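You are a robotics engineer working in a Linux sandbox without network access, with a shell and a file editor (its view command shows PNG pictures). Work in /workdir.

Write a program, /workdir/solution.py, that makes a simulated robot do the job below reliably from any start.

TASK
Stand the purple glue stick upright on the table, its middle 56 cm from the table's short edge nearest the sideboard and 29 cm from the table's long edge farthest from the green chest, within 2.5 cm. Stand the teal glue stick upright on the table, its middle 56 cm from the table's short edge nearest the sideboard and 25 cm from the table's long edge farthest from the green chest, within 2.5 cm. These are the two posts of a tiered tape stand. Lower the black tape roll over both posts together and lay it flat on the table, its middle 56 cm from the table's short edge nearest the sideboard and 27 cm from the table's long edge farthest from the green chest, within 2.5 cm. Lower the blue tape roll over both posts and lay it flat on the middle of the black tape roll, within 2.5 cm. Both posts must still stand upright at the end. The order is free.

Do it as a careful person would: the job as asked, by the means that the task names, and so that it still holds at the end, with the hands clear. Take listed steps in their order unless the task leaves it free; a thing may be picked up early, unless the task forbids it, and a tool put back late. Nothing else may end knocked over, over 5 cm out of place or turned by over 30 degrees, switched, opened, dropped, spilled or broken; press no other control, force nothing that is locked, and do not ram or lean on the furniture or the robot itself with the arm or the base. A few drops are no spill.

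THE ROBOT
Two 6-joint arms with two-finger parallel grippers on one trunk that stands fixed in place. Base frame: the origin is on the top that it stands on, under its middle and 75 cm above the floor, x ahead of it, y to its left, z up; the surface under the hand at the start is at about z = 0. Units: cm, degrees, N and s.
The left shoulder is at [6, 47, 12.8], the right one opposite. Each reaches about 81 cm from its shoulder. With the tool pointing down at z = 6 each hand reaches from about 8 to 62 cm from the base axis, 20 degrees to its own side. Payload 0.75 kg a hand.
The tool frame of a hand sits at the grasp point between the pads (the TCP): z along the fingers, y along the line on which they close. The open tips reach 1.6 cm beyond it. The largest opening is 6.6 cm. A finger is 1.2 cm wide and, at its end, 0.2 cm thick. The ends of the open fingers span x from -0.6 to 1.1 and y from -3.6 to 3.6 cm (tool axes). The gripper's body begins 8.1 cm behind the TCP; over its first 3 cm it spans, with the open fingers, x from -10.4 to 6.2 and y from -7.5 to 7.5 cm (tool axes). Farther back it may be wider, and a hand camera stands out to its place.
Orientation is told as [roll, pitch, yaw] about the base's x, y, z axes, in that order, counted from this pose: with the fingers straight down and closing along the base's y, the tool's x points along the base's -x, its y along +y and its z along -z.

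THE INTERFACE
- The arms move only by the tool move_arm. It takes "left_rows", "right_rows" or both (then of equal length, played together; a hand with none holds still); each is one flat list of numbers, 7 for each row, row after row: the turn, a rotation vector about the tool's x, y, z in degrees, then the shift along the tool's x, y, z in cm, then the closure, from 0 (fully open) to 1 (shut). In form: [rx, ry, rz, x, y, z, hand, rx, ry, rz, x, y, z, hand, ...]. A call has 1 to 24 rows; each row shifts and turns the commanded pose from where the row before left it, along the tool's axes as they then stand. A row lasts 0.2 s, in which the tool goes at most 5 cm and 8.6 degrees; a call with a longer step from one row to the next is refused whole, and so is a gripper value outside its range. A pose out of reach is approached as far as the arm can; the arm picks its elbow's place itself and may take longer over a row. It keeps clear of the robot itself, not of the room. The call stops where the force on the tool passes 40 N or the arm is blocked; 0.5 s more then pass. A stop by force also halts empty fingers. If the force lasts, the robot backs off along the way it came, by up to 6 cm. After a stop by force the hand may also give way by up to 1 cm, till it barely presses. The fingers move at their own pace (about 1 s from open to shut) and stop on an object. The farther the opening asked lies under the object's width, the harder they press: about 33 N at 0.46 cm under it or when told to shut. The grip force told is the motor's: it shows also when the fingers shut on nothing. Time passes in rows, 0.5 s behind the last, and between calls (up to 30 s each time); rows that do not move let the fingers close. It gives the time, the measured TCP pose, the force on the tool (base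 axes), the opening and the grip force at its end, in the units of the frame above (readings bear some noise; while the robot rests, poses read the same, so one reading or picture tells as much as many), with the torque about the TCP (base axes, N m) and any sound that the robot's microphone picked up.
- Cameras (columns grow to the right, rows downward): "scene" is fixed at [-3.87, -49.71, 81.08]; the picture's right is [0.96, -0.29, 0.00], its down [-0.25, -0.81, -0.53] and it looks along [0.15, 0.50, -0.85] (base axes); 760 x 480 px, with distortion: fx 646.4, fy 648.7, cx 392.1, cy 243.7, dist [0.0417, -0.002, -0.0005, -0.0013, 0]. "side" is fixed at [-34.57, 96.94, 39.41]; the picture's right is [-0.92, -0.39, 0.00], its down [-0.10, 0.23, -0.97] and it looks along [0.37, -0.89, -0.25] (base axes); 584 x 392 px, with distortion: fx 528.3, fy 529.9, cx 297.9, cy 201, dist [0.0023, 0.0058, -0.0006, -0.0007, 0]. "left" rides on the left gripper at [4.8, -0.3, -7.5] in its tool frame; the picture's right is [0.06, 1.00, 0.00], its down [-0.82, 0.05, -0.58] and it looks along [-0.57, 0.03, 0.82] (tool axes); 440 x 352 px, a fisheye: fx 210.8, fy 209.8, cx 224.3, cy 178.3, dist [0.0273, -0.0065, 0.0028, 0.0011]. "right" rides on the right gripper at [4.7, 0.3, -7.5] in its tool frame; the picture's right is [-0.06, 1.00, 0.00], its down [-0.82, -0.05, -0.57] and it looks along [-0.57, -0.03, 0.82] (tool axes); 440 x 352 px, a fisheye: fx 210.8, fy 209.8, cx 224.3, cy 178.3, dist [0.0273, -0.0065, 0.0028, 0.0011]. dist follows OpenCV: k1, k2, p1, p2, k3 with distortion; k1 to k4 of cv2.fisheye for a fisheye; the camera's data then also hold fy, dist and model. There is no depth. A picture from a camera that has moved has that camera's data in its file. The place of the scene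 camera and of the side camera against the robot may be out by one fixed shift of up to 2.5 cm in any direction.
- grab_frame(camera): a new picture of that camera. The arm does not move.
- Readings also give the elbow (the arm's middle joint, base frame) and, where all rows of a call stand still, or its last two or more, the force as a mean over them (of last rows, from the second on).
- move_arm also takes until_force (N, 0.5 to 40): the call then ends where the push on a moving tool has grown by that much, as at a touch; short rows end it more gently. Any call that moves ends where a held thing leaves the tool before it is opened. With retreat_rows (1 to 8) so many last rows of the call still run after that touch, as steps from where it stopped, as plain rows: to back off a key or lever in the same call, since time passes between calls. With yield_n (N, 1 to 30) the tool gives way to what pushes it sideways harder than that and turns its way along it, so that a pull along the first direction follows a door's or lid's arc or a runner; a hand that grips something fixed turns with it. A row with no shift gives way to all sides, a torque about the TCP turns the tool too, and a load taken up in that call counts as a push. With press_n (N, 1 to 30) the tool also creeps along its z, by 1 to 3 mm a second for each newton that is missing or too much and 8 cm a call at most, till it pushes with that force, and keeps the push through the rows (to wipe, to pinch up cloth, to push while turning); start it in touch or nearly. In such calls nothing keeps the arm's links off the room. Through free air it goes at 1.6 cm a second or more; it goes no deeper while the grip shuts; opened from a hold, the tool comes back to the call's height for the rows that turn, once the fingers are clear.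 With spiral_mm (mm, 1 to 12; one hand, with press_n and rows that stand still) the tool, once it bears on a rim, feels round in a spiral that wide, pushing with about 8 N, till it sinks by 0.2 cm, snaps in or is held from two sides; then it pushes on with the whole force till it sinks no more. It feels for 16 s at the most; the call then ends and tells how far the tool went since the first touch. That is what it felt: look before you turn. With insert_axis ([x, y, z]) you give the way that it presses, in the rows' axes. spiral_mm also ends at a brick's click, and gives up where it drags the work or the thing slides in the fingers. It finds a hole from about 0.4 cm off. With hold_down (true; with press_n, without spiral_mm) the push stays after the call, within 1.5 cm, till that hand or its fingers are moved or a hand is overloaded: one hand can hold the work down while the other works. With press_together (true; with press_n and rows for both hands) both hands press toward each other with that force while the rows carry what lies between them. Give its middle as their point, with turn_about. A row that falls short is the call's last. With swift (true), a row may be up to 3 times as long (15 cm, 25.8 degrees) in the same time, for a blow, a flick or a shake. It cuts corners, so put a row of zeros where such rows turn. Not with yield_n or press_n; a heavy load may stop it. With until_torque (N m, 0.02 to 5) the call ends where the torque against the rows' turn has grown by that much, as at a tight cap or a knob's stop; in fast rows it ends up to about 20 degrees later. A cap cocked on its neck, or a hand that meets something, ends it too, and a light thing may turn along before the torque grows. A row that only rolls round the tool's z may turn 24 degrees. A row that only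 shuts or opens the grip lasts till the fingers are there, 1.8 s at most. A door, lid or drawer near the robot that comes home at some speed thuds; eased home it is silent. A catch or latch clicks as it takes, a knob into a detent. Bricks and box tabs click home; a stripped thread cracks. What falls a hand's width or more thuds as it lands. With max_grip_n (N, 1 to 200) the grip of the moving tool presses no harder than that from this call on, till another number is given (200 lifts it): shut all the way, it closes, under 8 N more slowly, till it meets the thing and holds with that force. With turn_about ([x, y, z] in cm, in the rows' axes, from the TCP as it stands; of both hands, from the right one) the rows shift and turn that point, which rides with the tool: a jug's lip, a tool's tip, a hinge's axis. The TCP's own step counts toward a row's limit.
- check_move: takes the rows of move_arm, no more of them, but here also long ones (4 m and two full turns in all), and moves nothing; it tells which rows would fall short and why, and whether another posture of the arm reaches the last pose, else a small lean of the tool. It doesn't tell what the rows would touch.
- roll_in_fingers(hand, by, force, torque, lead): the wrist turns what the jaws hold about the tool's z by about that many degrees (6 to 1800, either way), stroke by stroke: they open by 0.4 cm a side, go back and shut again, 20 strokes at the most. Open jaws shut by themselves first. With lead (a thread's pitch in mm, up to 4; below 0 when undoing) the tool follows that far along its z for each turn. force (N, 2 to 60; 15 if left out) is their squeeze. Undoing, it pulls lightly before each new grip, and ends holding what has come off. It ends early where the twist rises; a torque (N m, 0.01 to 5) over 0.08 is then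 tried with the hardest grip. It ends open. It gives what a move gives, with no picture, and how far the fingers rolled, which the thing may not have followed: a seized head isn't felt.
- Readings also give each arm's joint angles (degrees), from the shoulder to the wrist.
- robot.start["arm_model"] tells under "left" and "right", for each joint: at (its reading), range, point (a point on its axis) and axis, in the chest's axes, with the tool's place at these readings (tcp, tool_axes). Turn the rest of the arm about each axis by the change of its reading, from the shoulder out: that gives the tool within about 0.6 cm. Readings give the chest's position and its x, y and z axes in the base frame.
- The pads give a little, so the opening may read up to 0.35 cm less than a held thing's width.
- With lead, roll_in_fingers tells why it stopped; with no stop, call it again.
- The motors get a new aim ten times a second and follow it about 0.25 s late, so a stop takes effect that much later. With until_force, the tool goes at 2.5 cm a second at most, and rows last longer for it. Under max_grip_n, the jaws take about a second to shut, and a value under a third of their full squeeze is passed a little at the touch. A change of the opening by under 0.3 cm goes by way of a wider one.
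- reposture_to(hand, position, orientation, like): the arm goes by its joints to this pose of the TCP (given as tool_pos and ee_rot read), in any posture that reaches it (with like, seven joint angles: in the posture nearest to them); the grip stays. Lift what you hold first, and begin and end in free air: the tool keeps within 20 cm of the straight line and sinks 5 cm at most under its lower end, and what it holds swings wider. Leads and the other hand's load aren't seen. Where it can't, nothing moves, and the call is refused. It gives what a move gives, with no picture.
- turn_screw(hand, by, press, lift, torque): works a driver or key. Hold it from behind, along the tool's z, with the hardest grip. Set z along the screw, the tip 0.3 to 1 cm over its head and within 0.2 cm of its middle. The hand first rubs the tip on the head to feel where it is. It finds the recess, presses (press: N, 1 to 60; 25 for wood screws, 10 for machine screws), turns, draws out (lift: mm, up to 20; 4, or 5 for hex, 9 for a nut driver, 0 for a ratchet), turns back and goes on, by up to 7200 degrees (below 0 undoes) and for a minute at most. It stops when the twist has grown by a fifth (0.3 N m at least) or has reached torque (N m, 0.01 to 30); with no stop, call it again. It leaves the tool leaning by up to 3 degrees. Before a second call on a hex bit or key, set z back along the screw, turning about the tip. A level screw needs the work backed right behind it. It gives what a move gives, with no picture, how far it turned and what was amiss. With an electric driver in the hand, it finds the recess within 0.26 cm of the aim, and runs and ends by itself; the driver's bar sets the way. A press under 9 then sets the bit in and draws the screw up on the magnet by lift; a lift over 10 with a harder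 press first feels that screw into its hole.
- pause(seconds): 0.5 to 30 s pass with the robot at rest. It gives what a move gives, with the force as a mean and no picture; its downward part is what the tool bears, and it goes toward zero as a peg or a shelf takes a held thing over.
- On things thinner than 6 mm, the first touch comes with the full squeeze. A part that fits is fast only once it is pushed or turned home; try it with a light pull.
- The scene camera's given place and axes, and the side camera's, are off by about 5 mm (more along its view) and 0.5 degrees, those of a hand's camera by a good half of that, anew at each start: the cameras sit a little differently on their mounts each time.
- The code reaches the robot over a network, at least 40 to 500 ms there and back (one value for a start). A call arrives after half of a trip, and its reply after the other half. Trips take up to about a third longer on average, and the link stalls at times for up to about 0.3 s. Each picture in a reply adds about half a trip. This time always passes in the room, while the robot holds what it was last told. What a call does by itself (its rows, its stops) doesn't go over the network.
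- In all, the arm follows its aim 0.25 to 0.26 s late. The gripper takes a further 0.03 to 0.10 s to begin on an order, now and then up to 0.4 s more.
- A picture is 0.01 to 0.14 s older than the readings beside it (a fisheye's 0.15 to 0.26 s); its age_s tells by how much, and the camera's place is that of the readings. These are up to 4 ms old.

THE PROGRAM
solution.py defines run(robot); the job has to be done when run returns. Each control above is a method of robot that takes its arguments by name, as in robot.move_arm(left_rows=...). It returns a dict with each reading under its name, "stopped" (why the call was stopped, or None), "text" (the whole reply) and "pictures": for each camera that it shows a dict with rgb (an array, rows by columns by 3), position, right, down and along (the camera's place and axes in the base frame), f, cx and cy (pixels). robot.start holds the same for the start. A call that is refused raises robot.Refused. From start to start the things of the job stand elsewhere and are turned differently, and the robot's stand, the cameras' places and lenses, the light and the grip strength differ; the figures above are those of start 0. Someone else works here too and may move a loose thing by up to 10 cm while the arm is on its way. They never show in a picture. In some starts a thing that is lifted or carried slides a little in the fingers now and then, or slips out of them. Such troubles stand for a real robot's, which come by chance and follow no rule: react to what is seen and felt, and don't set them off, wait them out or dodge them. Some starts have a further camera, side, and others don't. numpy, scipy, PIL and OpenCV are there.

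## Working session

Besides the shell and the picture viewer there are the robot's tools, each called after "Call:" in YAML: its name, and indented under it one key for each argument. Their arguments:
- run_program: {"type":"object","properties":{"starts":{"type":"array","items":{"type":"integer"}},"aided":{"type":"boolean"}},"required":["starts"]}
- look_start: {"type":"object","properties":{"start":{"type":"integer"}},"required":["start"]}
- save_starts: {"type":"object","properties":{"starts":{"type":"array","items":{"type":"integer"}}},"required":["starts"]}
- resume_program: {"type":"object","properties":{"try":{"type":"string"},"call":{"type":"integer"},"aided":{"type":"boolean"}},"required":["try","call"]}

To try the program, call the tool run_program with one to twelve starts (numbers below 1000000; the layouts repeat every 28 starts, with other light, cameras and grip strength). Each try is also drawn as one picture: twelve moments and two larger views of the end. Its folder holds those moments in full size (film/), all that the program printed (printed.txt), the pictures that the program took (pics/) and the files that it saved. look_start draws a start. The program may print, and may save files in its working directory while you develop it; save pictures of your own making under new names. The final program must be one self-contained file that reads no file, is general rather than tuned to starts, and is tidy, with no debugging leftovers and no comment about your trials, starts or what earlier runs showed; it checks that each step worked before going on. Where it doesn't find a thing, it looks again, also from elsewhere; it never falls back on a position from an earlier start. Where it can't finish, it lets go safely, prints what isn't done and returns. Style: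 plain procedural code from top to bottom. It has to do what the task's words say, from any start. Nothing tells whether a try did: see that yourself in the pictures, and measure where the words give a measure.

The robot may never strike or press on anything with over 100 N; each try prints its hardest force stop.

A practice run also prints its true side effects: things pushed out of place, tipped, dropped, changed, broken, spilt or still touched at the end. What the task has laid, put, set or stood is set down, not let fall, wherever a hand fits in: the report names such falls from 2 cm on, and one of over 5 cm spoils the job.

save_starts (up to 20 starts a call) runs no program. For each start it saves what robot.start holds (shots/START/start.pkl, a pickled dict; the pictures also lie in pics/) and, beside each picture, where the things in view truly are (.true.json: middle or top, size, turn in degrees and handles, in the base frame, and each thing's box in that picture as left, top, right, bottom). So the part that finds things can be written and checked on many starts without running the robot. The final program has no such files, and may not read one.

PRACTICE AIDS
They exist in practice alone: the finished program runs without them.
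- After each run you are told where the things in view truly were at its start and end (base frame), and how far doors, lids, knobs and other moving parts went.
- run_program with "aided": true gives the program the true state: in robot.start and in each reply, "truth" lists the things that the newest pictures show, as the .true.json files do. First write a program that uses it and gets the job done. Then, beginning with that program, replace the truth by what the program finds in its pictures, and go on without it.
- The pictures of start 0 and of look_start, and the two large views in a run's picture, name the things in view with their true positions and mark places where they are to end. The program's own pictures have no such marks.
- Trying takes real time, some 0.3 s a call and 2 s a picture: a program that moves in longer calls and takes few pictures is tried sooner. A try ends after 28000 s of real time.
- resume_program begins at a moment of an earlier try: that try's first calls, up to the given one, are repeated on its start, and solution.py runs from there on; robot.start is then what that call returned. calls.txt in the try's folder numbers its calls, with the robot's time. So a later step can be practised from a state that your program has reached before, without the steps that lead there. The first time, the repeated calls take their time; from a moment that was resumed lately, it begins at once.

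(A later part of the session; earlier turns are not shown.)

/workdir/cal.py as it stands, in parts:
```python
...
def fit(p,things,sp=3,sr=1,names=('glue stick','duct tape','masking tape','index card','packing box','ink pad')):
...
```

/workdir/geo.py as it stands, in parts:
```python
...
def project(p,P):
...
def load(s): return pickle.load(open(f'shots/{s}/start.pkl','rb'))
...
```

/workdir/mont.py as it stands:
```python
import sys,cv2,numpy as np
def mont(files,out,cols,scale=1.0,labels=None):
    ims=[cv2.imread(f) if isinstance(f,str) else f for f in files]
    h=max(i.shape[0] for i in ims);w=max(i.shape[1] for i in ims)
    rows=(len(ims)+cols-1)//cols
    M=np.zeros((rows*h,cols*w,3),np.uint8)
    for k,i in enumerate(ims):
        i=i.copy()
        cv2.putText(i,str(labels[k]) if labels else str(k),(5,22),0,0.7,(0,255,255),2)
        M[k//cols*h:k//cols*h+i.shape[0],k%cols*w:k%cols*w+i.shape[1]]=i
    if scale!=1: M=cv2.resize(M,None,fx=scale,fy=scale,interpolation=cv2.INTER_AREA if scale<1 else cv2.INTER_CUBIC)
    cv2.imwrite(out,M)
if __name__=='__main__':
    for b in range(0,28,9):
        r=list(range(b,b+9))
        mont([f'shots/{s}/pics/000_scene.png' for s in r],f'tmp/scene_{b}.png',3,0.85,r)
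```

Call:
run_program:
  starts: [25,14,0]
  aided: true

```text
start 25: the program ran to its end; ended at 109 s after 95 calls; force stops 0; side effects: none; picture: runs/005_start25/film.png
truly, at the start (base frame, cm): glue stick middle [14.4, -13.6, 4.9], turned 31.0 degrees; work table top [32.6, 19.2, 0.0], turned 90.0 degrees; glue stick middle [28.2, 1.2, 4.9], turned -174.0 degrees; duct tape middle [19.1, -26.2, 2.4], turned -88.0 degrees; masking tape middle [14.0, 26.3, 1.3], turned 22.0 degrees; wooden stick middle [48.8, 7.1, 7.0], turned 158.0 degrees; fruit bread pack middle [46.9, 7.7, 3.0], turned -135.0 degrees; tub lid middle [32.0, 26.8, 7.4], turned 83.0 degrees; cake pack middle [46.1, 19.7, 3.1], turned 150.0 degrees; rubber stamp middle [37.0, -8.0, 3.9], turned 100.0 degrees; ink pad middle [35.0, -19.0, 0.8], turned 90.0 degrees; ice cream tub middle [32.0, 26.8, 3.8], turned 83.0 degrees; wooden bowl middle [54.0, 14.8, 3.1], turned 90.0 degrees; wafer pack middle [54.8, 13.0, 2.0], turned 155.0 degrees; drink sachet middle [55.9, 23.6, 4.8], turned 89.0 degrees; drink sachet middle [56.0, 23.8, 3.9], turned 86.0 degrees
truly, at the end (base frame, cm): glue stick middle [14.4, -13.6, 4.9], turned 31.0 degrees; work table top [32.6, 19.2, 0.0], turned 90.0 degrees; glue stick middle [28.2, 1.2, 4.9], turned -174.0 degrees; duct tape middle [19.1, -26.2, 2.4], turned -88.0 degrees; masking tape middle [14.0, 26.3, 1.3], turned 22.0 degrees; tub lid middle [32.0, 26.8, 7.4], turned 83.0 degrees; ice cream tub middle [32.0, 26.8, 3.8], turned 83.0 degrees; packing box middle [26.0, -44.0, 2.5], turned 92.0 degrees; index card middle [41.0, -33.0, 0.1], turned 178.0 degrees; rubber stamp middle [37.0, -8.0, 3.9], turned 100.0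 degrees; wooden stick middle [48.8, 7.1, 7.0], turned 158.0 degrees; fruit bread pack middle [46.9, 7.7, 3.0], turned -135.0 degrees; cake pack middle [46.1, 19.7, 3.1], turned 150.0 degrees; kitchen scale middle [61.0, -44.0, 0.9], turned 94.0 degrees; ink pad middle [35.0, -19.0, 0.8], turned 90.0 degrees; wooden bowl middle [54.0, 14.8, 3.1], turned 90.0 degrees
truly, parts that move: kitchen scale tare button slides from 0 (shut) to 2 (open) mm: -0 at the start, -0 to -0 on the way, -0 at the end
 [25 25 24] got [24.97, 24.8, 24.0] [0.3, -0.6, -0.3] F [-7.1, 7.6, -6.6] None [] 69.6 [49.9, -12.8, 0.0, 101.6, -0.6, 91.1, 49.6]
left aim [12 20 20] got [12.43, 19.73, 20.06] [0.3, -0.1, -0.1] F [3.2, -7.3, 5.3] None [] 72.0 [76.9, -14.4, 0.0, 110.8, -0.1, 83.9, 76.7]
left aim [12 20 20] got [11.88, 19.93, 19.7] [0.6, 0.1, -0.1] F [2.8, -10.9, 3.8] None [] 73.1 [77.7, -14.7, 0.0, 111.7, 0.1, 83.6, 77.6]
left aim [12 20 12] got [11.89, 19.95, 12.8] [-1.5, -0.2, -0.1] F [-0.9, -0.8, 5.8] None [] 75.2 [77.6, -12.9, 0.0, 123.7, 0.2, 67.7, 77.5]
left aim [12 20 12] got [12.0, 19.99, 11.9] [-0.3, 0.0, 0.2] F [-0.9, -0.2, 6.7] None [] 76.3 [77.5, -11.5, 0.0, 124.0, 0.1, 67.2, 77.6]
left aim [18 10 20] got [17.82, 10.15, 19.41] [0.3, 0.2, 0.2] F [-4.6, 12.2, -5.3] None [] 78.7 [72.2, 5.8, 0.0, 89.3, 0.2, 85.3, 72.3]
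left aim [18 10 20] got [18.05, 9.87, 19.97] [0.4, 0.3, 0.1] F [-4.5, 13.5, -5.5] None [] 79.8 [71.9, 6.4, 0.0, 87.4, 0.2, 86.6, 72.0]
left aim [17  0 16] got [17.26, 0.19, 16.18] [0.2, -0.2, 0.0] F [-4.1, 17.6, -5.7] None [] 82.0 [76.6, 25.3, 0.0, 67.1, -0.2, 87.7, 76.6]
left aim [17  0 16] got [17.0, -0.13, 16.04] [0.0, -0.2, -0.1] F [-0.3, 3.9, 2.7] None [] 83.1 [76.9, 25.8, 0.0, 66.6, -0.2, 87.6, 76.8]
left aim [17 -3 15] got [17.0, -2.93, 14.78] [0.1, 0.0, -0.1] F [-4.1, 19.5, -6.8] None [] 84.7 [77.6, 32.5, 0.0, 57.7, 0.0, 89.8, 77.4]
left aim [17 -3 15] got [17.01, -3.11, 14.96] [0.1, 0.0, -0.1] F [-1.0, 6.4, -0.2] None [] 86.0 [77.6, 33.0, 0.0, 56.6, 0.1, 90.5, 77.4]
left aim [17  0 16] got [16.81, -0.3, 14.5] [0.4, 1.6, -59.8] F [4.4, -22.6, 2.8] None [] 89.0 [77.1, 27.6, 0.0, 66.6, 0.1, 87.6, 17.3]
left aim [17  0 16] got [17.0, -0.04, 15.94] [0.0, 0.0, -59.9] F [3.2, -15.4, -0.5] None [] 90.1 [76.8, 25.6, 0.0, 67.1, 0.1, 87.4, 16.9]
left aim [17 -3 20] got [17.0, -2.51, 21.66] [-2.0, 19.3, -1.3] F [-9.6, 24.8, -10.2] None [] 93.1 [70.2, 37.6, 0.0, 37.9, 19.9, 108.7, 75.0]
left aim [17 -3 20] got [17.06, -2.93, 20.12] [0.0, 20.1, 0.3] F [-7.4, 19.5, -6.3] None [] 94.2 [70.2, 40.0, 0.0, 36.7, 20.1, 109.2, 76.2]
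left aim [17 10 20] got [16.99, 9.59, 19.01] [1.4, 1.0, 0.1] F [5.6, -13.9, 3.1] None [] 96.4 [73.3, 7.3, 0.0, 88.1, 0.6, 86.3, 73.3]
left aim [17 10 20] got [17.01, 10.1, 19.98] [0.1, -0.3, 0.3] F [5.9, -14.5, 5.0] None [] 97.4 [73.5, 5.1, 0.0, 89.1, -0.2, 85.8, 73.8]
left aim [17 10 20] got [16.91, 10.12, 20.03] [-0.2, -0.1, -0.1] F [1.0, -0.9, -4.8] None [] 100.7 [73.5, 4.9, 0.0, 89.3, 0.0, 85.7, 73.4]
0.25 4.96
0.5 3.27
0.75 1.64

start 14: the program ran to its end; ended at 72 s after 95 calls; force stops 0; side effects: none; picture: runs/005_start14/film.png
truly, at the start (base frame, cm): glue stick middle [18.7, -18.9, 4.9], turned 118.0 degrees; work table top [32.6, 9.2, 0.0], turned 90.0 degrees; glue stick middle [13.4, -0.4, 4.9], turned -110.0 degrees; duct tape middle [19.5, -34.3, 2.4], turned 79.0 degrees; masking tape middle [2.3, 14.0, 1.3], turned -110.0 degrees; clear plastic bag middle [31.7, 36.4, 0.8], its own corners [[38.5, 26.2, 0.0], [40.5, 45.2, 0.0], [20.0, 45.7, 0.2], [18.3, 29.5, 0.2]], 100% lying open; plain paper slip middle [32.8, 36.6, 0.1], its own corners [[39.0, 29.8, 0.1], [41.1, 40.6, 0.1], [26.6, 43.4, 0.1], [24.5, 32.6, 0.1]], 100% lying open; plain paper slip middle [31.7, 36.8, 0.1], its own corners [[38.3, 30.3, 0.1], [39.8, 41.2, 0.1], [25.1, 43.3, 0.1], [23.6, 32.4, 0.1]], 100% lying open; top bag of the finished pile middle [49.8, 59.2, 2.1], its own corners [[56.4, 52.5, 1.8], [53.2, 68.5, 2.2], [43.1, 66.4, 2.2], [46.3, 50.5, 1.7]], 100% lying open; plain paper slip middle [30.6, 37.0, 0.0], its own corners [[37.5, 30.9, 0.0], [38.4, 41.8, 0.1], [23.7, 43.1, 0.0], [22.7, 32.2, 0.0]], 100% lying open; pressed-flat bag blank middle [50.5, 36.1, 1.2], its own corners [[60.0, 34.7, 1.7], [47.6, 45.3, 1.0], [40.9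, 37.4, 0.5], [53.3, 26.9, 1.1]], 100% lying open; second bag of the finished pile middle [49.9, 59.8, 2.0], its own corners [[56.6, 53.2, 1.7], [53.3, 69.1, 2.1], [43.2, 67.0, 2.1], [46.5, 51.1, 1.6]], 100% lying open; pressed-flat bag blank middle [52.6, 35.8, 1.5], its own corners [[61.8, 32.9, 1.9], [51.3, 45.4, 1.5], [43.5, 38.8, 0.9], [53.9, 26.3, 1.4]], 100% lying open; top blank of the fanned pile middle [54.8, 37.6, 1.9], its own corners [[62.3, 32.5, 2.1], [53.8, 44.8, 1.9], [54.2, 46.8, 2.0], [63.4, 33.3, 2.2]], 52% lying open; water dish middle [23.5, 55.0, 1.6], turned 90.0 degrees; pressed-flat bag blank middle [55.2, 37.3, 1.8], its own corners [[64.3, 33.9, 2.0], [54.5, 46.9, 1.8], [46.2, 40.7, 1.3], [56.0, 27.7, 1.6]], 100% lying open
truly, at the end (base frame, cm): glue stick middle [18.7, -18.9, 4.9], turned 118.0 degrees; work table top [32.6, 9.2, 0.0], turned 90.0 degrees; glue stick middle [13.4, -0.4, 4.9], turned -110.0 degrees; duct tape middle [19.5, -34.3, 2.4], turned 79.0 degrees; masking tape middle [2.3, 14.0, 1.3], turned -110.0 degrees; tub lid middle [32.0, 16.8, 7.4], turned 83.0 degrees; ice cream tub middle [32.0, 16.8, 3.8], turned 83.0 degrees; index card middle [41.0, -43.0, 0.1], turned 178.0 degrees; packing box middle [26.0, -54.0, 2.5], turned 92.0 degrees; ink pad middle [35.0, -29.0, 0.8], turned 90.0 degrees; cake pack middle [46.1, 9.7, 3.1], turned 150.0 degrees; clear plastic bag middle [31.7, 36.4, 0.8], its own corners [[38.5, 26.2, 0.0], [40.5, 45.2, 0.0], [20.0, 45.7, 0.2], [18.3, 29.5, 0.2]], 100% lying open; plain paper slip middle [30.6, 37.0, 0.0], its own corners [[37.5, 30.9, 0.0], [38.4, 41.8, 0.1], [23.7, 43.1, 0.0], [22.7, 32.2, 0.0]], 100% lying open; fruit bread pack middle [46.9, -2.3, 3.0], turned -135.0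 degrees; plain paper slip middle [31.7, 36.8, 0.1], its own corners [[38.3, 30.3, 0.1], [39.8, 41.2, 0.1], [25.1, 43.3, 0.1], [23.6, 32.4, 0.1]], 100% lying open; wooden stick middle [48.8, -2.9, 7.0], turned 158.0 degrees
truly, parts that move: stapler arm turns from 0 (shut) to 9 (open) degrees: -0 at the start, -0 to -0 on the way, -0 at the end
 24] got [24.97, 24.88, 23.95] [0.2, -0.1, -0.1] F [-8.6, 7.9, -6.4] None [] 45.9 [49.5, -12.8, 0.0, 101.8, -0.2, 91.1, 49.4]
left aim [12 20 20] got [12.45, 19.66, 19.6] [0.4, -0.2, 0.1] F [3.2, -13.5, 6.6] None [] 47.6 [76.9, -14.1, 0.0, 111.3, -0.3, 83.2, 77.0]
left aim [12 20 20] got [12.09, 19.85, 19.98] [-0.3, -0.3, 0.0] F [4.5, -14.0, 3.5] None [] 48.4 [77.5, -15.2, 0.0, 111.6, -0.2, 83.2, 77.5]
left aim [12 20 12] got [12.06, 20.09, 13.0] [-1.3, -0.5, 0.1] F [0.6, -0.6, 7.3] None [] 49.6 [77.4, -13.2, 0.0, 123.4, -0.2, 68.4, 77.5]
left aim [12 20 12] got [11.99, 19.99, 11.97] [0.2, 0.1, 0.1] F [0.9, -1.3, 7.2] None [] 50.6 [77.5, -11.2, 0.0, 123.6, 0.1, 67.8, 77.5]
left aim [18 10 20] got [17.86, 10.03, 19.19] [0.8, 0.3, -0.1] F [-5.4, 14.9, -7.4] None [] 52.2 [72.1, 6.4, 0.0, 88.9, 0.1, 85.6, 72.0]
left aim [18 10 20] got [18.04, 9.95, 19.59] [0.7, 0.5, -0.1] F [-4.0, 10.7, -7.7] None [] 53.0 [71.9, 6.6, 0.0, 88.0, 0.3, 86.3, 71.7]
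left aim [17  0 16] got [17.26, 0.19, 16.7] [-0.6, -0.2, 0.1] F [-4.7, 20.9, -7.4] None [] 54.5 [76.5, 24.6, 0.0, 67.1, 0.0, 87.7, 76.5]
left aim [17  0 16] got [17.08, -0.03, 16.18] [-0.2, -0.1, 0.1] F [-1.9, 9.6, 0.2] None [] 55.2 [76.8, 25.5, 0.0, 66.8, 0.0, 87.5, 76.8]
left aim [17 -3 15] got [16.85, -2.8, 14.72] [0.2, -0.1, -0.4] F [-4.9, 23.9, -7.0] None [] 56.1 [77.7, 32.2, 0.0, 58.5, 0.0, 89.5, 77.3]
left aim [17 -3 15] got [16.93, -3.26, 14.99] [0.0, -0.1, 0.1] F [-4.4, 24.7, -8.0] None [] 56.9 [77.8, 33.3, 0.0, 55.9, 0.0, 90.8, 77.8]
left aim [17  0 16] got [16.93, -0.33, 14.43] [0.1, 1.7, -59.9] F [4.3, -25.5, 4.6] None [] 59.1 [76.8, 27.8, 0.0, 66.4, 0.4, 87.6, 16.9]
left aim [17  0 16] got [17.04, -0.13, 15.98] [0.0, 0.0, -60.1] F [4.3, -17.0, -0.2] None [] 59.9 [76.8, 25.8, 0.0, 66.6, 0.0, 87.6, 16.7]
left aim [17 -3 20] got [16.94, -2.45, 21.79] [-1.6, 19.3, -0.7] F [-6.9, 18.1, -6.1] None [] 62.4 [70.3, 37.7, 0.0, 37.4, 19.9, 109.2, 75.7]
left aim [17 -3 20] got [17.04, -2.85, 20.16] [0.0, 20.1, 0.2] F [-6.5, 17.6, -4.6] None [] 63.1 [70.2, 39.6, 0.0, 37.2, 20.0, 109.0, 76.0]
left aim [17 10 20] got [17.2, 9.55, 18.88] [0.9, 0.8, -0.1] F [5.7, -15.6, 5.2] None [] 64.6 [73.1, 7.1, 0.0, 88.7, 0.6, 85.3, 72.9]
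left aim [17 10 20] got [16.96, 9.9, 19.83] [-0.1, -0.2, 0.1] F [5.6, -15.1, 1.4] None [] 65.4 [73.6, 5.3, 0.0, 89.1, -0.1, 85.4, 73.7]
left aim [17 10 20] got [16.88, 10.19, 20.03] [0.3, -0.1, 0.1] F [2.3, -9.4, -0.9] None [] 67.2 [73.6, 5.0, 0.0, 89.1, -0.2, 86.2, 73.7]
0.25 4.96
0.5 3.36
0.75 1.65

start 0: the program ran to its end; ended at 83 s after 95 calls; force stops 0; side effects: none; picture: runs/005_start0/film.png
truly, at the start (base frame, cm): glue stick middle [27.4, -10.5, 4.9], turned -53.0 degrees; work table top [32.6, 14.2, 0.0], turned 90.0 degrees; glue stick middle [17.5, 2.4, 4.9], turned 29.0 degrees; duct tape middle [12.7, -27.5, 2.4], turned -147.0 degrees; masking tape middle [2.7, 17.8, 1.3], turned -69.0 degrees; wooden stick middle [48.8, 2.1, 7.0], turned 158.0 degrees; fruit bread pack middle [46.9, 2.7, 3.0], turned -135.0 degrees; rubber stamp middle [37.0, -13.0, 3.9], turned 100.0 degrees; tub lid middle [32.0, 21.8, 7.4], turned 83.0 degrees; cake pack middle [46.1, 14.7, 3.1], turned 150.0 degrees; ice cream tub middle [32.0, 21.8, 3.8], turned 83.0 degrees; wooden bowl middle [54.0, 9.8, 3.1], turned 90.0 degrees; wafer pack middle [54.8, 8.0, 2.0], turned 155.0 degrees; drink sachet middle [55.9, 18.6, 4.8], turned 89.0 degrees; drink sachet middle [56.0, 18.8, 3.9], turned 86.0 degrees; ink pad middle [35.0, -24.0, 0.8], turned 90.0 degrees
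truly, at the end (base frame, cm): glue stick middle [27.4, -10.5, 4.9], turned -53.0 degrees; work table top [32.6, 14.2, 0.0], turned 90.0 degrees; glue stick middle [17.5, 2.4, 4.9], turned 29.0 degrees; duct tape middle [12.7, -27.5, 2.4], turned -147.0 degrees; masking tape middle [2.7, 17.8, 1.3], turned -69.0 degrees; tub lid middle [32.0, 21.8, 7.4], turned 83.0 degrees; ice cream tub middle [32.0, 21.8, 3.8], turned 83.0 degrees; packing box middle [26.0, -49.0, 2.5], turned 92.0 degrees; index card middle [41.0, -38.0, 0.1], turned 178.0 degrees; cake pack middle [46.1, 14.7, 3.1], turned 150.0 degrees; rubber stamp middle [37.0, -13.0, 3.9], turned 100.0 degrees; ink pad middle [35.0, -24.0, 0.8], turned 90.0 degrees; fruit bread pack middle [46.9, 2.7, 3.0], turned -135.0 degrees; wooden stick middle [48.8, 2.1, 7.0], turned 158.0 degrees; kitchen scale middle [61.0, -49.0, 0.9], turned 94.0 degrees; clear plastic bag middle [31.7, 41.4, 0.8], its own corners [[38.5, 31.3, 0.0], [40.5, 50.2, 0.0], [19.9, 50.8, 0.2], [18.2, 34.5, 0.2]], 100% lying open
truly, parts that move: kitchen scale tare button slides from 0 (shut) to 2 (open) mm: -0 at the start, -0 to -0 on the way, -0 at the end
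 24] got [24.94, 24.88, 23.92] [0.3, -0.4, 0.1] F [-6.4, 7.8, -5.4] None [] 53.7 [49.8, -12.9, 0.0, 101.9, -0.5, 91.0, 49.8]
left aim [12 20 20] got [12.3, 19.65, 20.24] [0.1, -0.1, -0.3] F [1.9, -7.9, 5.4] None [] 55.5 [77.1, -14.4, 0.0, 110.4, 0.0, 84.1, 76.8]
left aim [12 20 20] got [12.0, 19.83, 19.64] [0.6, 0.0, 0.2] F [3.7, -11.4, 4.9] None [] 56.3 [77.6, -14.5, 0.0, 111.6, 0.0, 83.4, 77.8]
left aim [12 20 12] got [11.88, 19.88, 12.8] [-1.5, -0.1, -0.1] F [-0.2, -1.5, 5.2] None [] 57.7 [77.6, -12.8, 0.0, 123.5, 0.2, 67.8, 77.4]
left aim [12 20 12] got [11.91, 20.01, 11.91] [-0.3, 0.1, -0.1] F [-1.5, -1.3, 6.5] None [] 58.6 [77.5, -11.5, 0.0, 124.1, 0.2, 67.2, 77.3]
left aim [18 10 20] got [17.75, 10.32, 19.34] [0.6, 0.0, 0.2] F [-4.4, 12.1, -5.7] None [] 60.4 [72.3, 5.5, 0.0, 89.8, -0.1, 85.3, 72.5]
left aim [18 10 20] got [18.11, 9.83, 20.06] [0.2, 0.0, -0.3] F [-4.9, 12.4, -6.5] None [] 61.2 [72.0, 6.3, 0.0, 87.3, -0.1, 86.6, 71.7]
left aim [17  0 16] got [17.33, 0.13, 15.84] [0.3, 0.0, -0.1] F [-2.9, 17.8, -5.6] None [] 62.8 [76.4, 25.7, 0.0, 67.1, 0.0, 87.5, 76.2]
left aim [17  0 16] got [17.05, -0.11, 15.94] [0.2, 0.0, 0.4] F [-3.0, 18.2, -5.7] None [] 63.6 [76.8, 26.0, 0.0, 66.5, 0.0, 87.7, 77.2]
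left aim [17 -3 15] got [16.99, -2.99, 15.06] [-0.1, -0.1, 0.0] F [-3.2, 20.6, -6.7] None [] 64.6 [77.6, 32.4, 0.0, 57.5, 0.0, 90.0, 77.5]
left aim [17 -3 15] got [16.99, -3.07, 15.0] [-0.2, -0.1, -0.1] F [-4.0, 21.1, -5.4] None [] 65.4 [77.6, 32.7, 0.0, 57.1, 0.0, 90.1, 77.5]
left aim [17  0 16] got [16.88, -0.36, 14.67] [0.2, 1.7, -59.8] F [4.8, -22.5, 3.1] None [] 67.8 [76.9, 27.8, 0.0, 66.0, 0.3, 88.0, 17.1]
left aim [17  0 16] got [16.92, -0.01, 15.9] [0.1, 0.1, -60.4] F [5.0, -21.7, 3.8] None [] 68.6 [76.9, 25.6, 0.0, 67.1, 0.0, 87.5, 16.5]
left aim [17 -3 20] got [17.03, -2.69, 21.65] [-1.8, 19.4, -0.9] F [-9.2, 24.5, -10.7] None [] 71.0 [70.2, 38.4, 0.0, 36.4, 20.0, 109.4, 75.6]
left aim [17 -3 20] got [17.14, -2.88, 20.46] [-0.5, 19.9, 0.1] F [2.0, -2.9, 6.4] None [] 71.8 [70.1, 39.5, 0.0, 36.8, 20.1, 109.0, 75.9]
left aim [17 10 20] got [17.01, 9.55, 18.79] [1.5, 0.9, 0.2] F [5.2, -13.5, 3.0] None [] 73.5 [73.4, 7.4, 0.0, 88.4, 0.5, 85.9, 73.4]
left aim [17 10 20] got [17.01, 10.06, 20.04] [0.1, -0.3, 0.2] F [5.0, -13.5, 1.8] None [] 74.3 [73.5, 5.2, 0.0, 88.9, -0.3, 85.9, 73.7]
left aim [17 10 20] got [16.89, 10.18, 19.97] [0.0, -0.1, -0.1] F [2.8, -5.8, -2.5] None [] 76.2 [73.6, 4.9, 0.0, 89.4, 0.0, 85.7, 73.4]
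0.25 4.96
0.5 3.24
0.75 1.67
```

```bash
cd /workdir; head -c 4200 runs/005_start25/printed.txt | cut -c1-330 | grep -v '^left_\|^chest'; ls runs/005_start25 runs/005_start25/pics | head -30
```

```text
[31.36, -16.37, 23.96] 0.9
[31.36, -16.37, 23.97] 2.1
[31.37, -16.37, 23.97] 3.1
time_s: 3.1
right_tool_pos: [31.37, -16.37, 23.97]
right_ee_rot: [-0.4, 0.3, 0.0]
right_force: [-1.6, -1.5, -1.2]
right_mean force: [-1.12, -1.4, -1.05]
right_torque: [-0.08, -0.1, 0.0]
right_grip_width: 6.6
right_gripper_force: 0.0
right_joint angles: [50.4, 7.9, 0.0, 77.8, 0.0, 94.8, 50.3]
right_elbow: [12.16, -39.15, 41.55]
right joints allow a turn about the tool's z of: [120.0, -220.0]
right aim [ 35 -47  28] got [35.03, -46.96, 27.44] [0.4, 1.3, 0.1] F [-2.8, 1.1, -9.5] None [] 5.8 [-0.2, -11.7, 0.0, 94.0, 0.4, 99.0, -0.3]
left aim [35 47 28] got [35.08, 47.13, 27.22] [-0.9, 1.3, 0.0] F [1.1, -1.3, -7.6] None [] 9.2 [-0.8, -11.6, 0.0, 94.3, 0.9, 98.6, -0.8]
dict_keys(['stopped', 'text', 'taken', 'truth', 'pictures']) taken
right aim [ 42 -55  22] got [41.57, -54.8, 22.6] [0.6, -0.6, 0.1] F [-13.0, 3.7, -5.9] None [] 13.1 [-12.8, 0.6, 0.0, 89.7, 0.7, 89.4, -13.0]
right aim [ 42 -55  22] got [42.06, -55.12, 21.98] [0.2, -0.1, 0.2] F [-13.1, 2.1, -5.3] None [] 14.2 [-12.8, 2.0, 0.0, 89.2, 0.2, 88.8, -13.0]
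right aim [ 30 -30  22] got [30.62, -30.17, 21.31] [-1.2, 0.1, -0.5] F [-0.1, -0.1, -2.9] None [] 17.1 [34.9, -10.9, 0.0, 104.9, -0.9, 86.8, 35.4]
right aim [ 30 -30  22] got [30.15, -29.85, 21.58] [-0.5, 0.3, -0.1] F [3.9, 2.3, -5.8] None [] 18.2 [35.5, -11.5, 0.0, 104.9, -0.2, 87.1, 35.5]
right aim [ 20 -10  24] got [19.57, -10.33, 24.73] [0.3, -1.1, 0.2] F [-4.7, -12.8, -7.5] None [] 21.1 [70.2, 5.9, 0.0, 79.0, -0.9, 94.4, 69.9]
right aim [ 20 -10  24] got [19.9, -10.05, 24.02] [0.0, -0.3, 0.2] F [-5.9, -13.2, -6.6] None [] 22.2 [69.5, 6.9, 0.0, 79.0, -0.3, 94.0, 69.2]
right aim [ 20 -10  15] got [20.06, -9.73, 15.43] [0.5, -0.2, -0.1] F [0.5, 2.2, 5.3] None [] 24.1 [69.3, 8.5, 0.0, 93.5, 0.1, 77.5, 69.3]
right aim [ 20 -10  15] got [20.02, -9.92, 14.94] [0.2, 0.0, -0.1] F [-0.2, 2.7, 6.1] None [] 25.2 [69.3, 8.5, 0.0, 94.4, 0.1, 76.9, 69.3]
right aim [ 17 -10  15] got [17.29, -9.96, 13.82] [-1.6, 0.5, -0.1] F [5.1, 14.2, 2.2] None [] 26.8 [73.0, 8.5, 0.0, 96.5, 0.1, 76.6, 73.0]
right aim [ 17 -10  15] got [16.94, -9.97, 14.83] [-0.2, 0.2, 0.1] F [4.4, 14.6, 0.6] None [] 27.9 [73.4, 6.9, 0.0, 96.7, 0.2, 76.6, 73.3]
right aim [ 20 -10  15] got [19.52, -10.32, 15.49] [0.9, -0.1, 0.1] F [-3.8, -9.6, -5.7] None [] 29.4 [69.6, 6.8, 0.0, 95.5, 0.3, 76.8, 69.5]
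right aim [ 20 -10  15] got [20.08, -9.98, 15.37] [0.6, -0.2, -0.1] F [-4.9, -12.8, -4.1] None [] 30.6 [69.2, 8.0, 0.0, 94.2, 0.1, 77.2, 69.2]
right aim [ 23 -10  15] got [23.03, -10.09, 15.09] [-0.1, 0.0, -0.1] F [-6.1, -13.2, -5.1] None [] 32.1 [65.2, 10.5, 0.0, 91.4, 0.0, 78.2, 65.3]
right aim [ 23 -10  15] got [23.16, -9.94, 14.9] [-0.2, 0.1, -0.1] F [-6.3, -13.0, -4.4] None [] 33.2 [65.1, 11.0, 0.0, 91.0, 0.0, 78.3, 65.2]
right aim [ 20 -10  15] got [20.24, -9.69, 14.11] [-1.3, 0.5, 0.3] F [6.3, 16.1, 2.8] None [] 34.9 [69.1, 10.4, 0.0, 93.4, 0.0, 77.6, 68.8]
right aim [ 20 -10  15] got [19.91, -10.07, 15.02] [-0.1, -0.2, -0.1] F [6.5, 15.5, 4.1] None [] 36.0 [69.4, 8.3, 0.0, 94.5, -0.1, 77.2, 69.5]
right aim [ 20 -10  15] got [19.87, -10.1, 15.07] [0.1, -0.1, 44.6] F [1.2, 2.4, -3.9] None [] 38.6 [69.4, 8.1, 0.0, 94.6, 0.1, 77.2, 24.8]
right aim [ 20 -10  15] got [19.93, -10.09, 15.13] [0.2, -0.1, 45.3] F [-2.7, -6.6, -7.4] None [] 39.6 [69.2, 8.1, 0.0, 94.6, 0.2, 77.2, 23.9]
right aim [ 20 -10  15] got [20.1, -9.99, 15.37] [-0.3, -0.4, 89.9] F [-2.8, -9.1, -5.3] None [] 42.3 [69.2, 8.1, 0.0, 94.1, -0.2, 77.4, -20.6]
right aim [ 20 -10  15] got [20.07, -9.95, 15.39] [-0.3, -0.5, 90.1] F [-3.2, -6.7, -2.6] None [] 43.6 [69.2, 8.1, 0.0, 94.1, -0.1, 77.3, -20.9]
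right aim [ 10 -20  20] got [9.96, -19.56, 19.73] [-0.1, 0.1, 90.0] F [3.1, 12.2, 2.9] None [] 46.1 [81.9, -15.1, 0.0, 112.0, -
runs/005_start25:
calls.txt
film
film.png
log.pkl
pics
printed.txt
solution.py

runs/005_start25/pics:
000_left.json
000_left.png
000_right.json
000_right.png
000_scene.json
000_scene.png
000_side.json
000_side.png
007_scene.json
007_scene.png
008_side.json
008_side.png
009_right.json
009_right.png
010_left.json
010_left.png
013_right.json
013_right.png
017_right.json
017_right.png
```

```bash
cd /workdir; python3 -c "
from mont import mont
import pickle
L=pickle.load(open('runs/005_start25/log.pkl','rb'))
ims=[r['pictures'][c]['rgb'][...,::-1].copy() for t,c,r in L if c in('left','right')]
print(len(ims))
mont([ims[i] for i in (2,3,4,5,10,11,12,13,18,19,21,22,26,27,28,29)],'tmp/a.png',4,1.0)
"
```

```text
30
```

View /workdir/tmp/a.png

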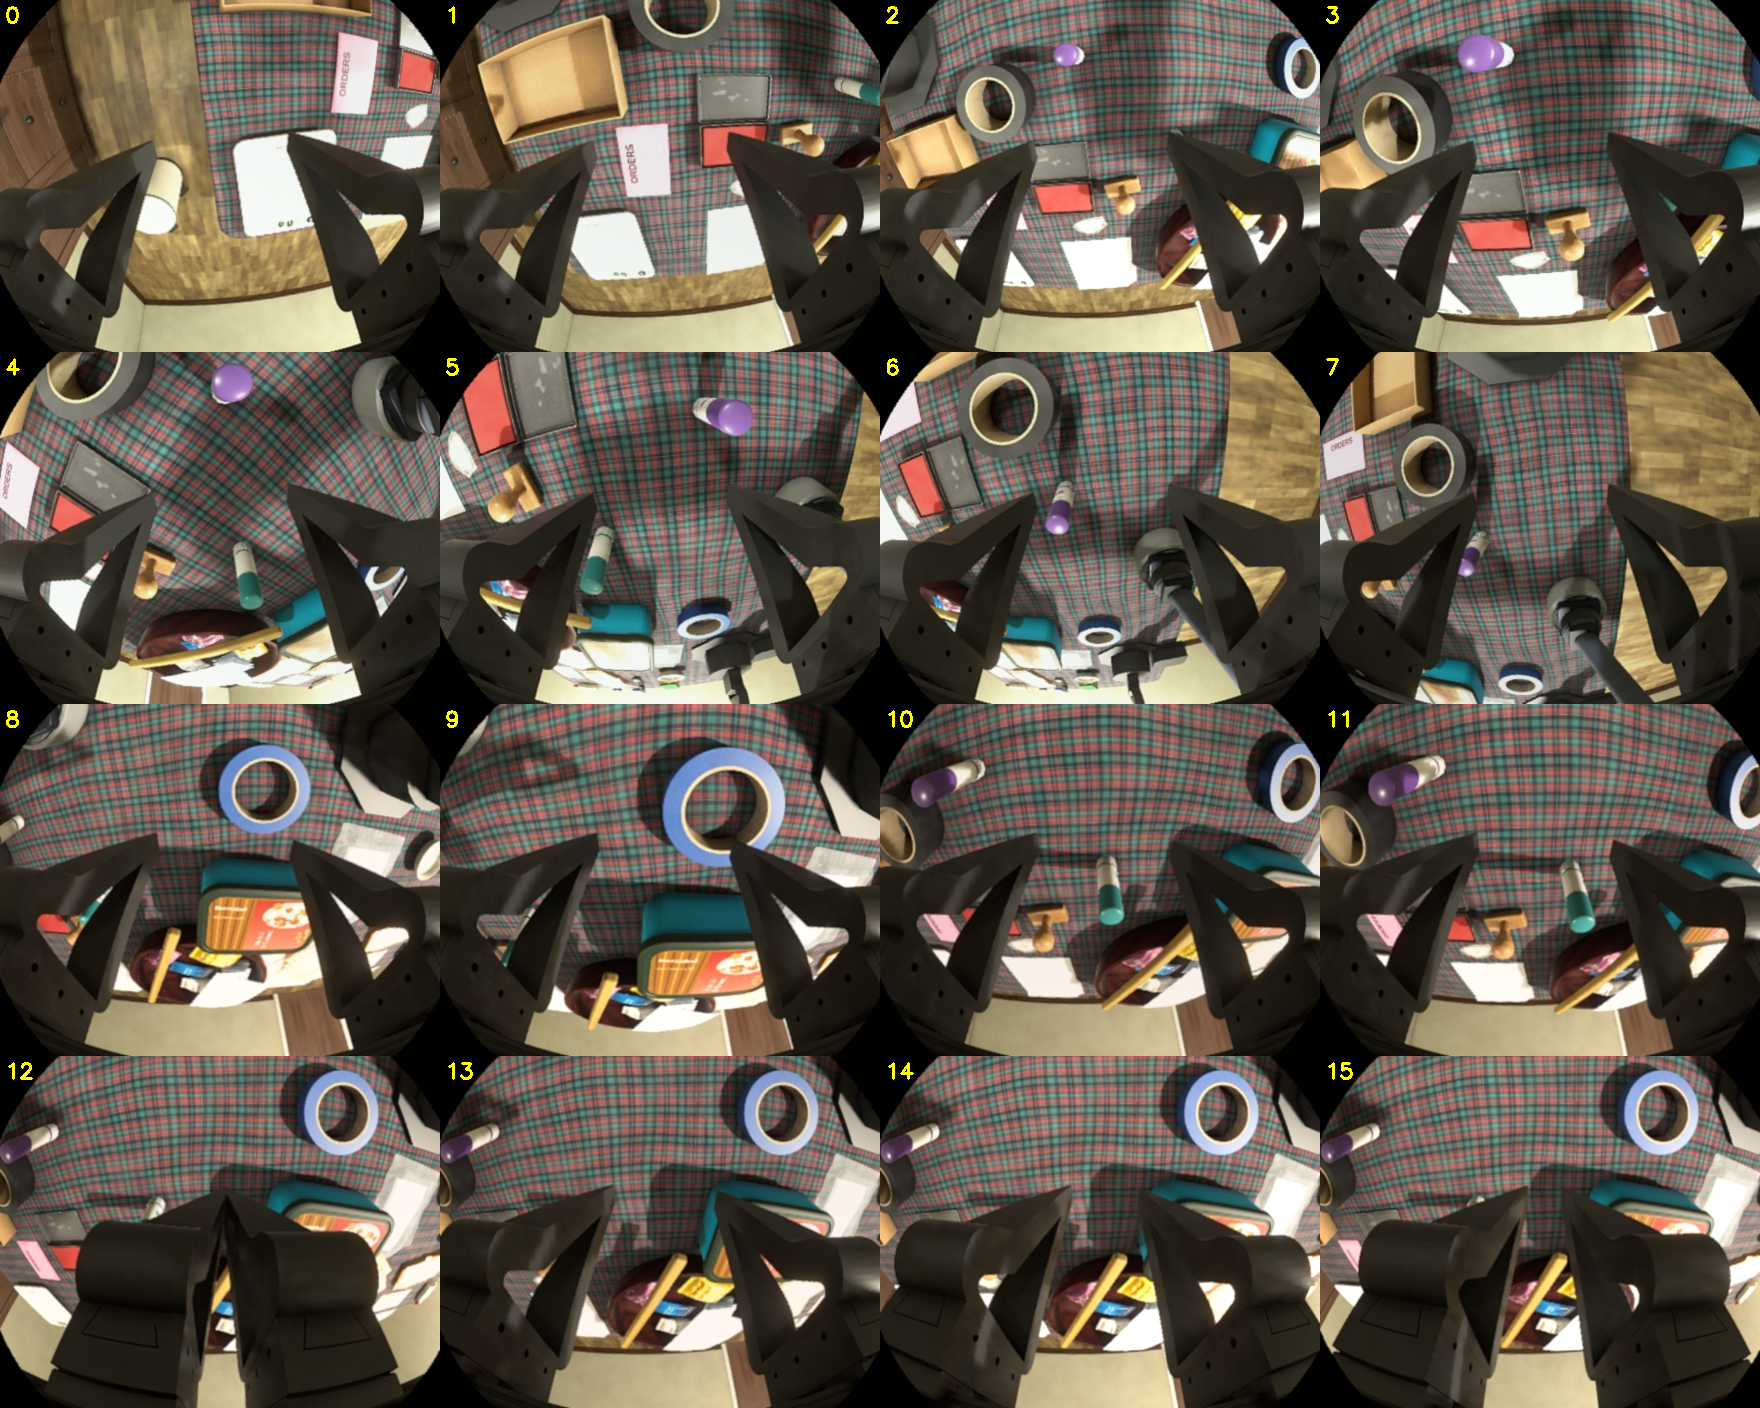

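```bash
cd /workdir; cat > t2.py <<'E'
from geo import *
from cal import fit
from mont import mont
L=pickle.load(open('runs/005_start25/log.pkl','rb'))
side,v,_,_=fit(load(25)['pictures']['side'],json.load(open('shots/25/pics/000_side.true.json'))['things'],2,.5)
print(side['position'],v)
ims=[]
for t,c,r in L:
    if c=='side' and t in('open','shut'):
        p=dict(side,rgb=r['pictures'][c]['rgb'])
        ys=np.arange(0,20,.025);zs=np.arange(36,14,-.025)
        Z,Y=np.meshgrid(zs,ys,indexing='ij')
        uv=project(p,np.stack([np.full_like(Z,17),Y,Z],-1)).astype(np.float32)
        im=cv2.remap(p['rgb'],uv[...,0],uv[...,1],cv2.INTER_CUBIC)[...,::-1]
        im=(255*(im/255.)**.6).astype(np.uint8).copy()
        for k in range(0,900,40):
            for j in range(0,900,40): cv2.circle(im,(k,j),1,(0,0,255),-1)
        ims.append(im)
mont(ims,'tmp/a.png',2)
E
python3 t2.py
```

```text
[87.24650528 -0.67870082 47.30316111] [ 0.80650528  0.14129918  2.20316111 -0.41398232 -0.02344624 -0.28697062]
```

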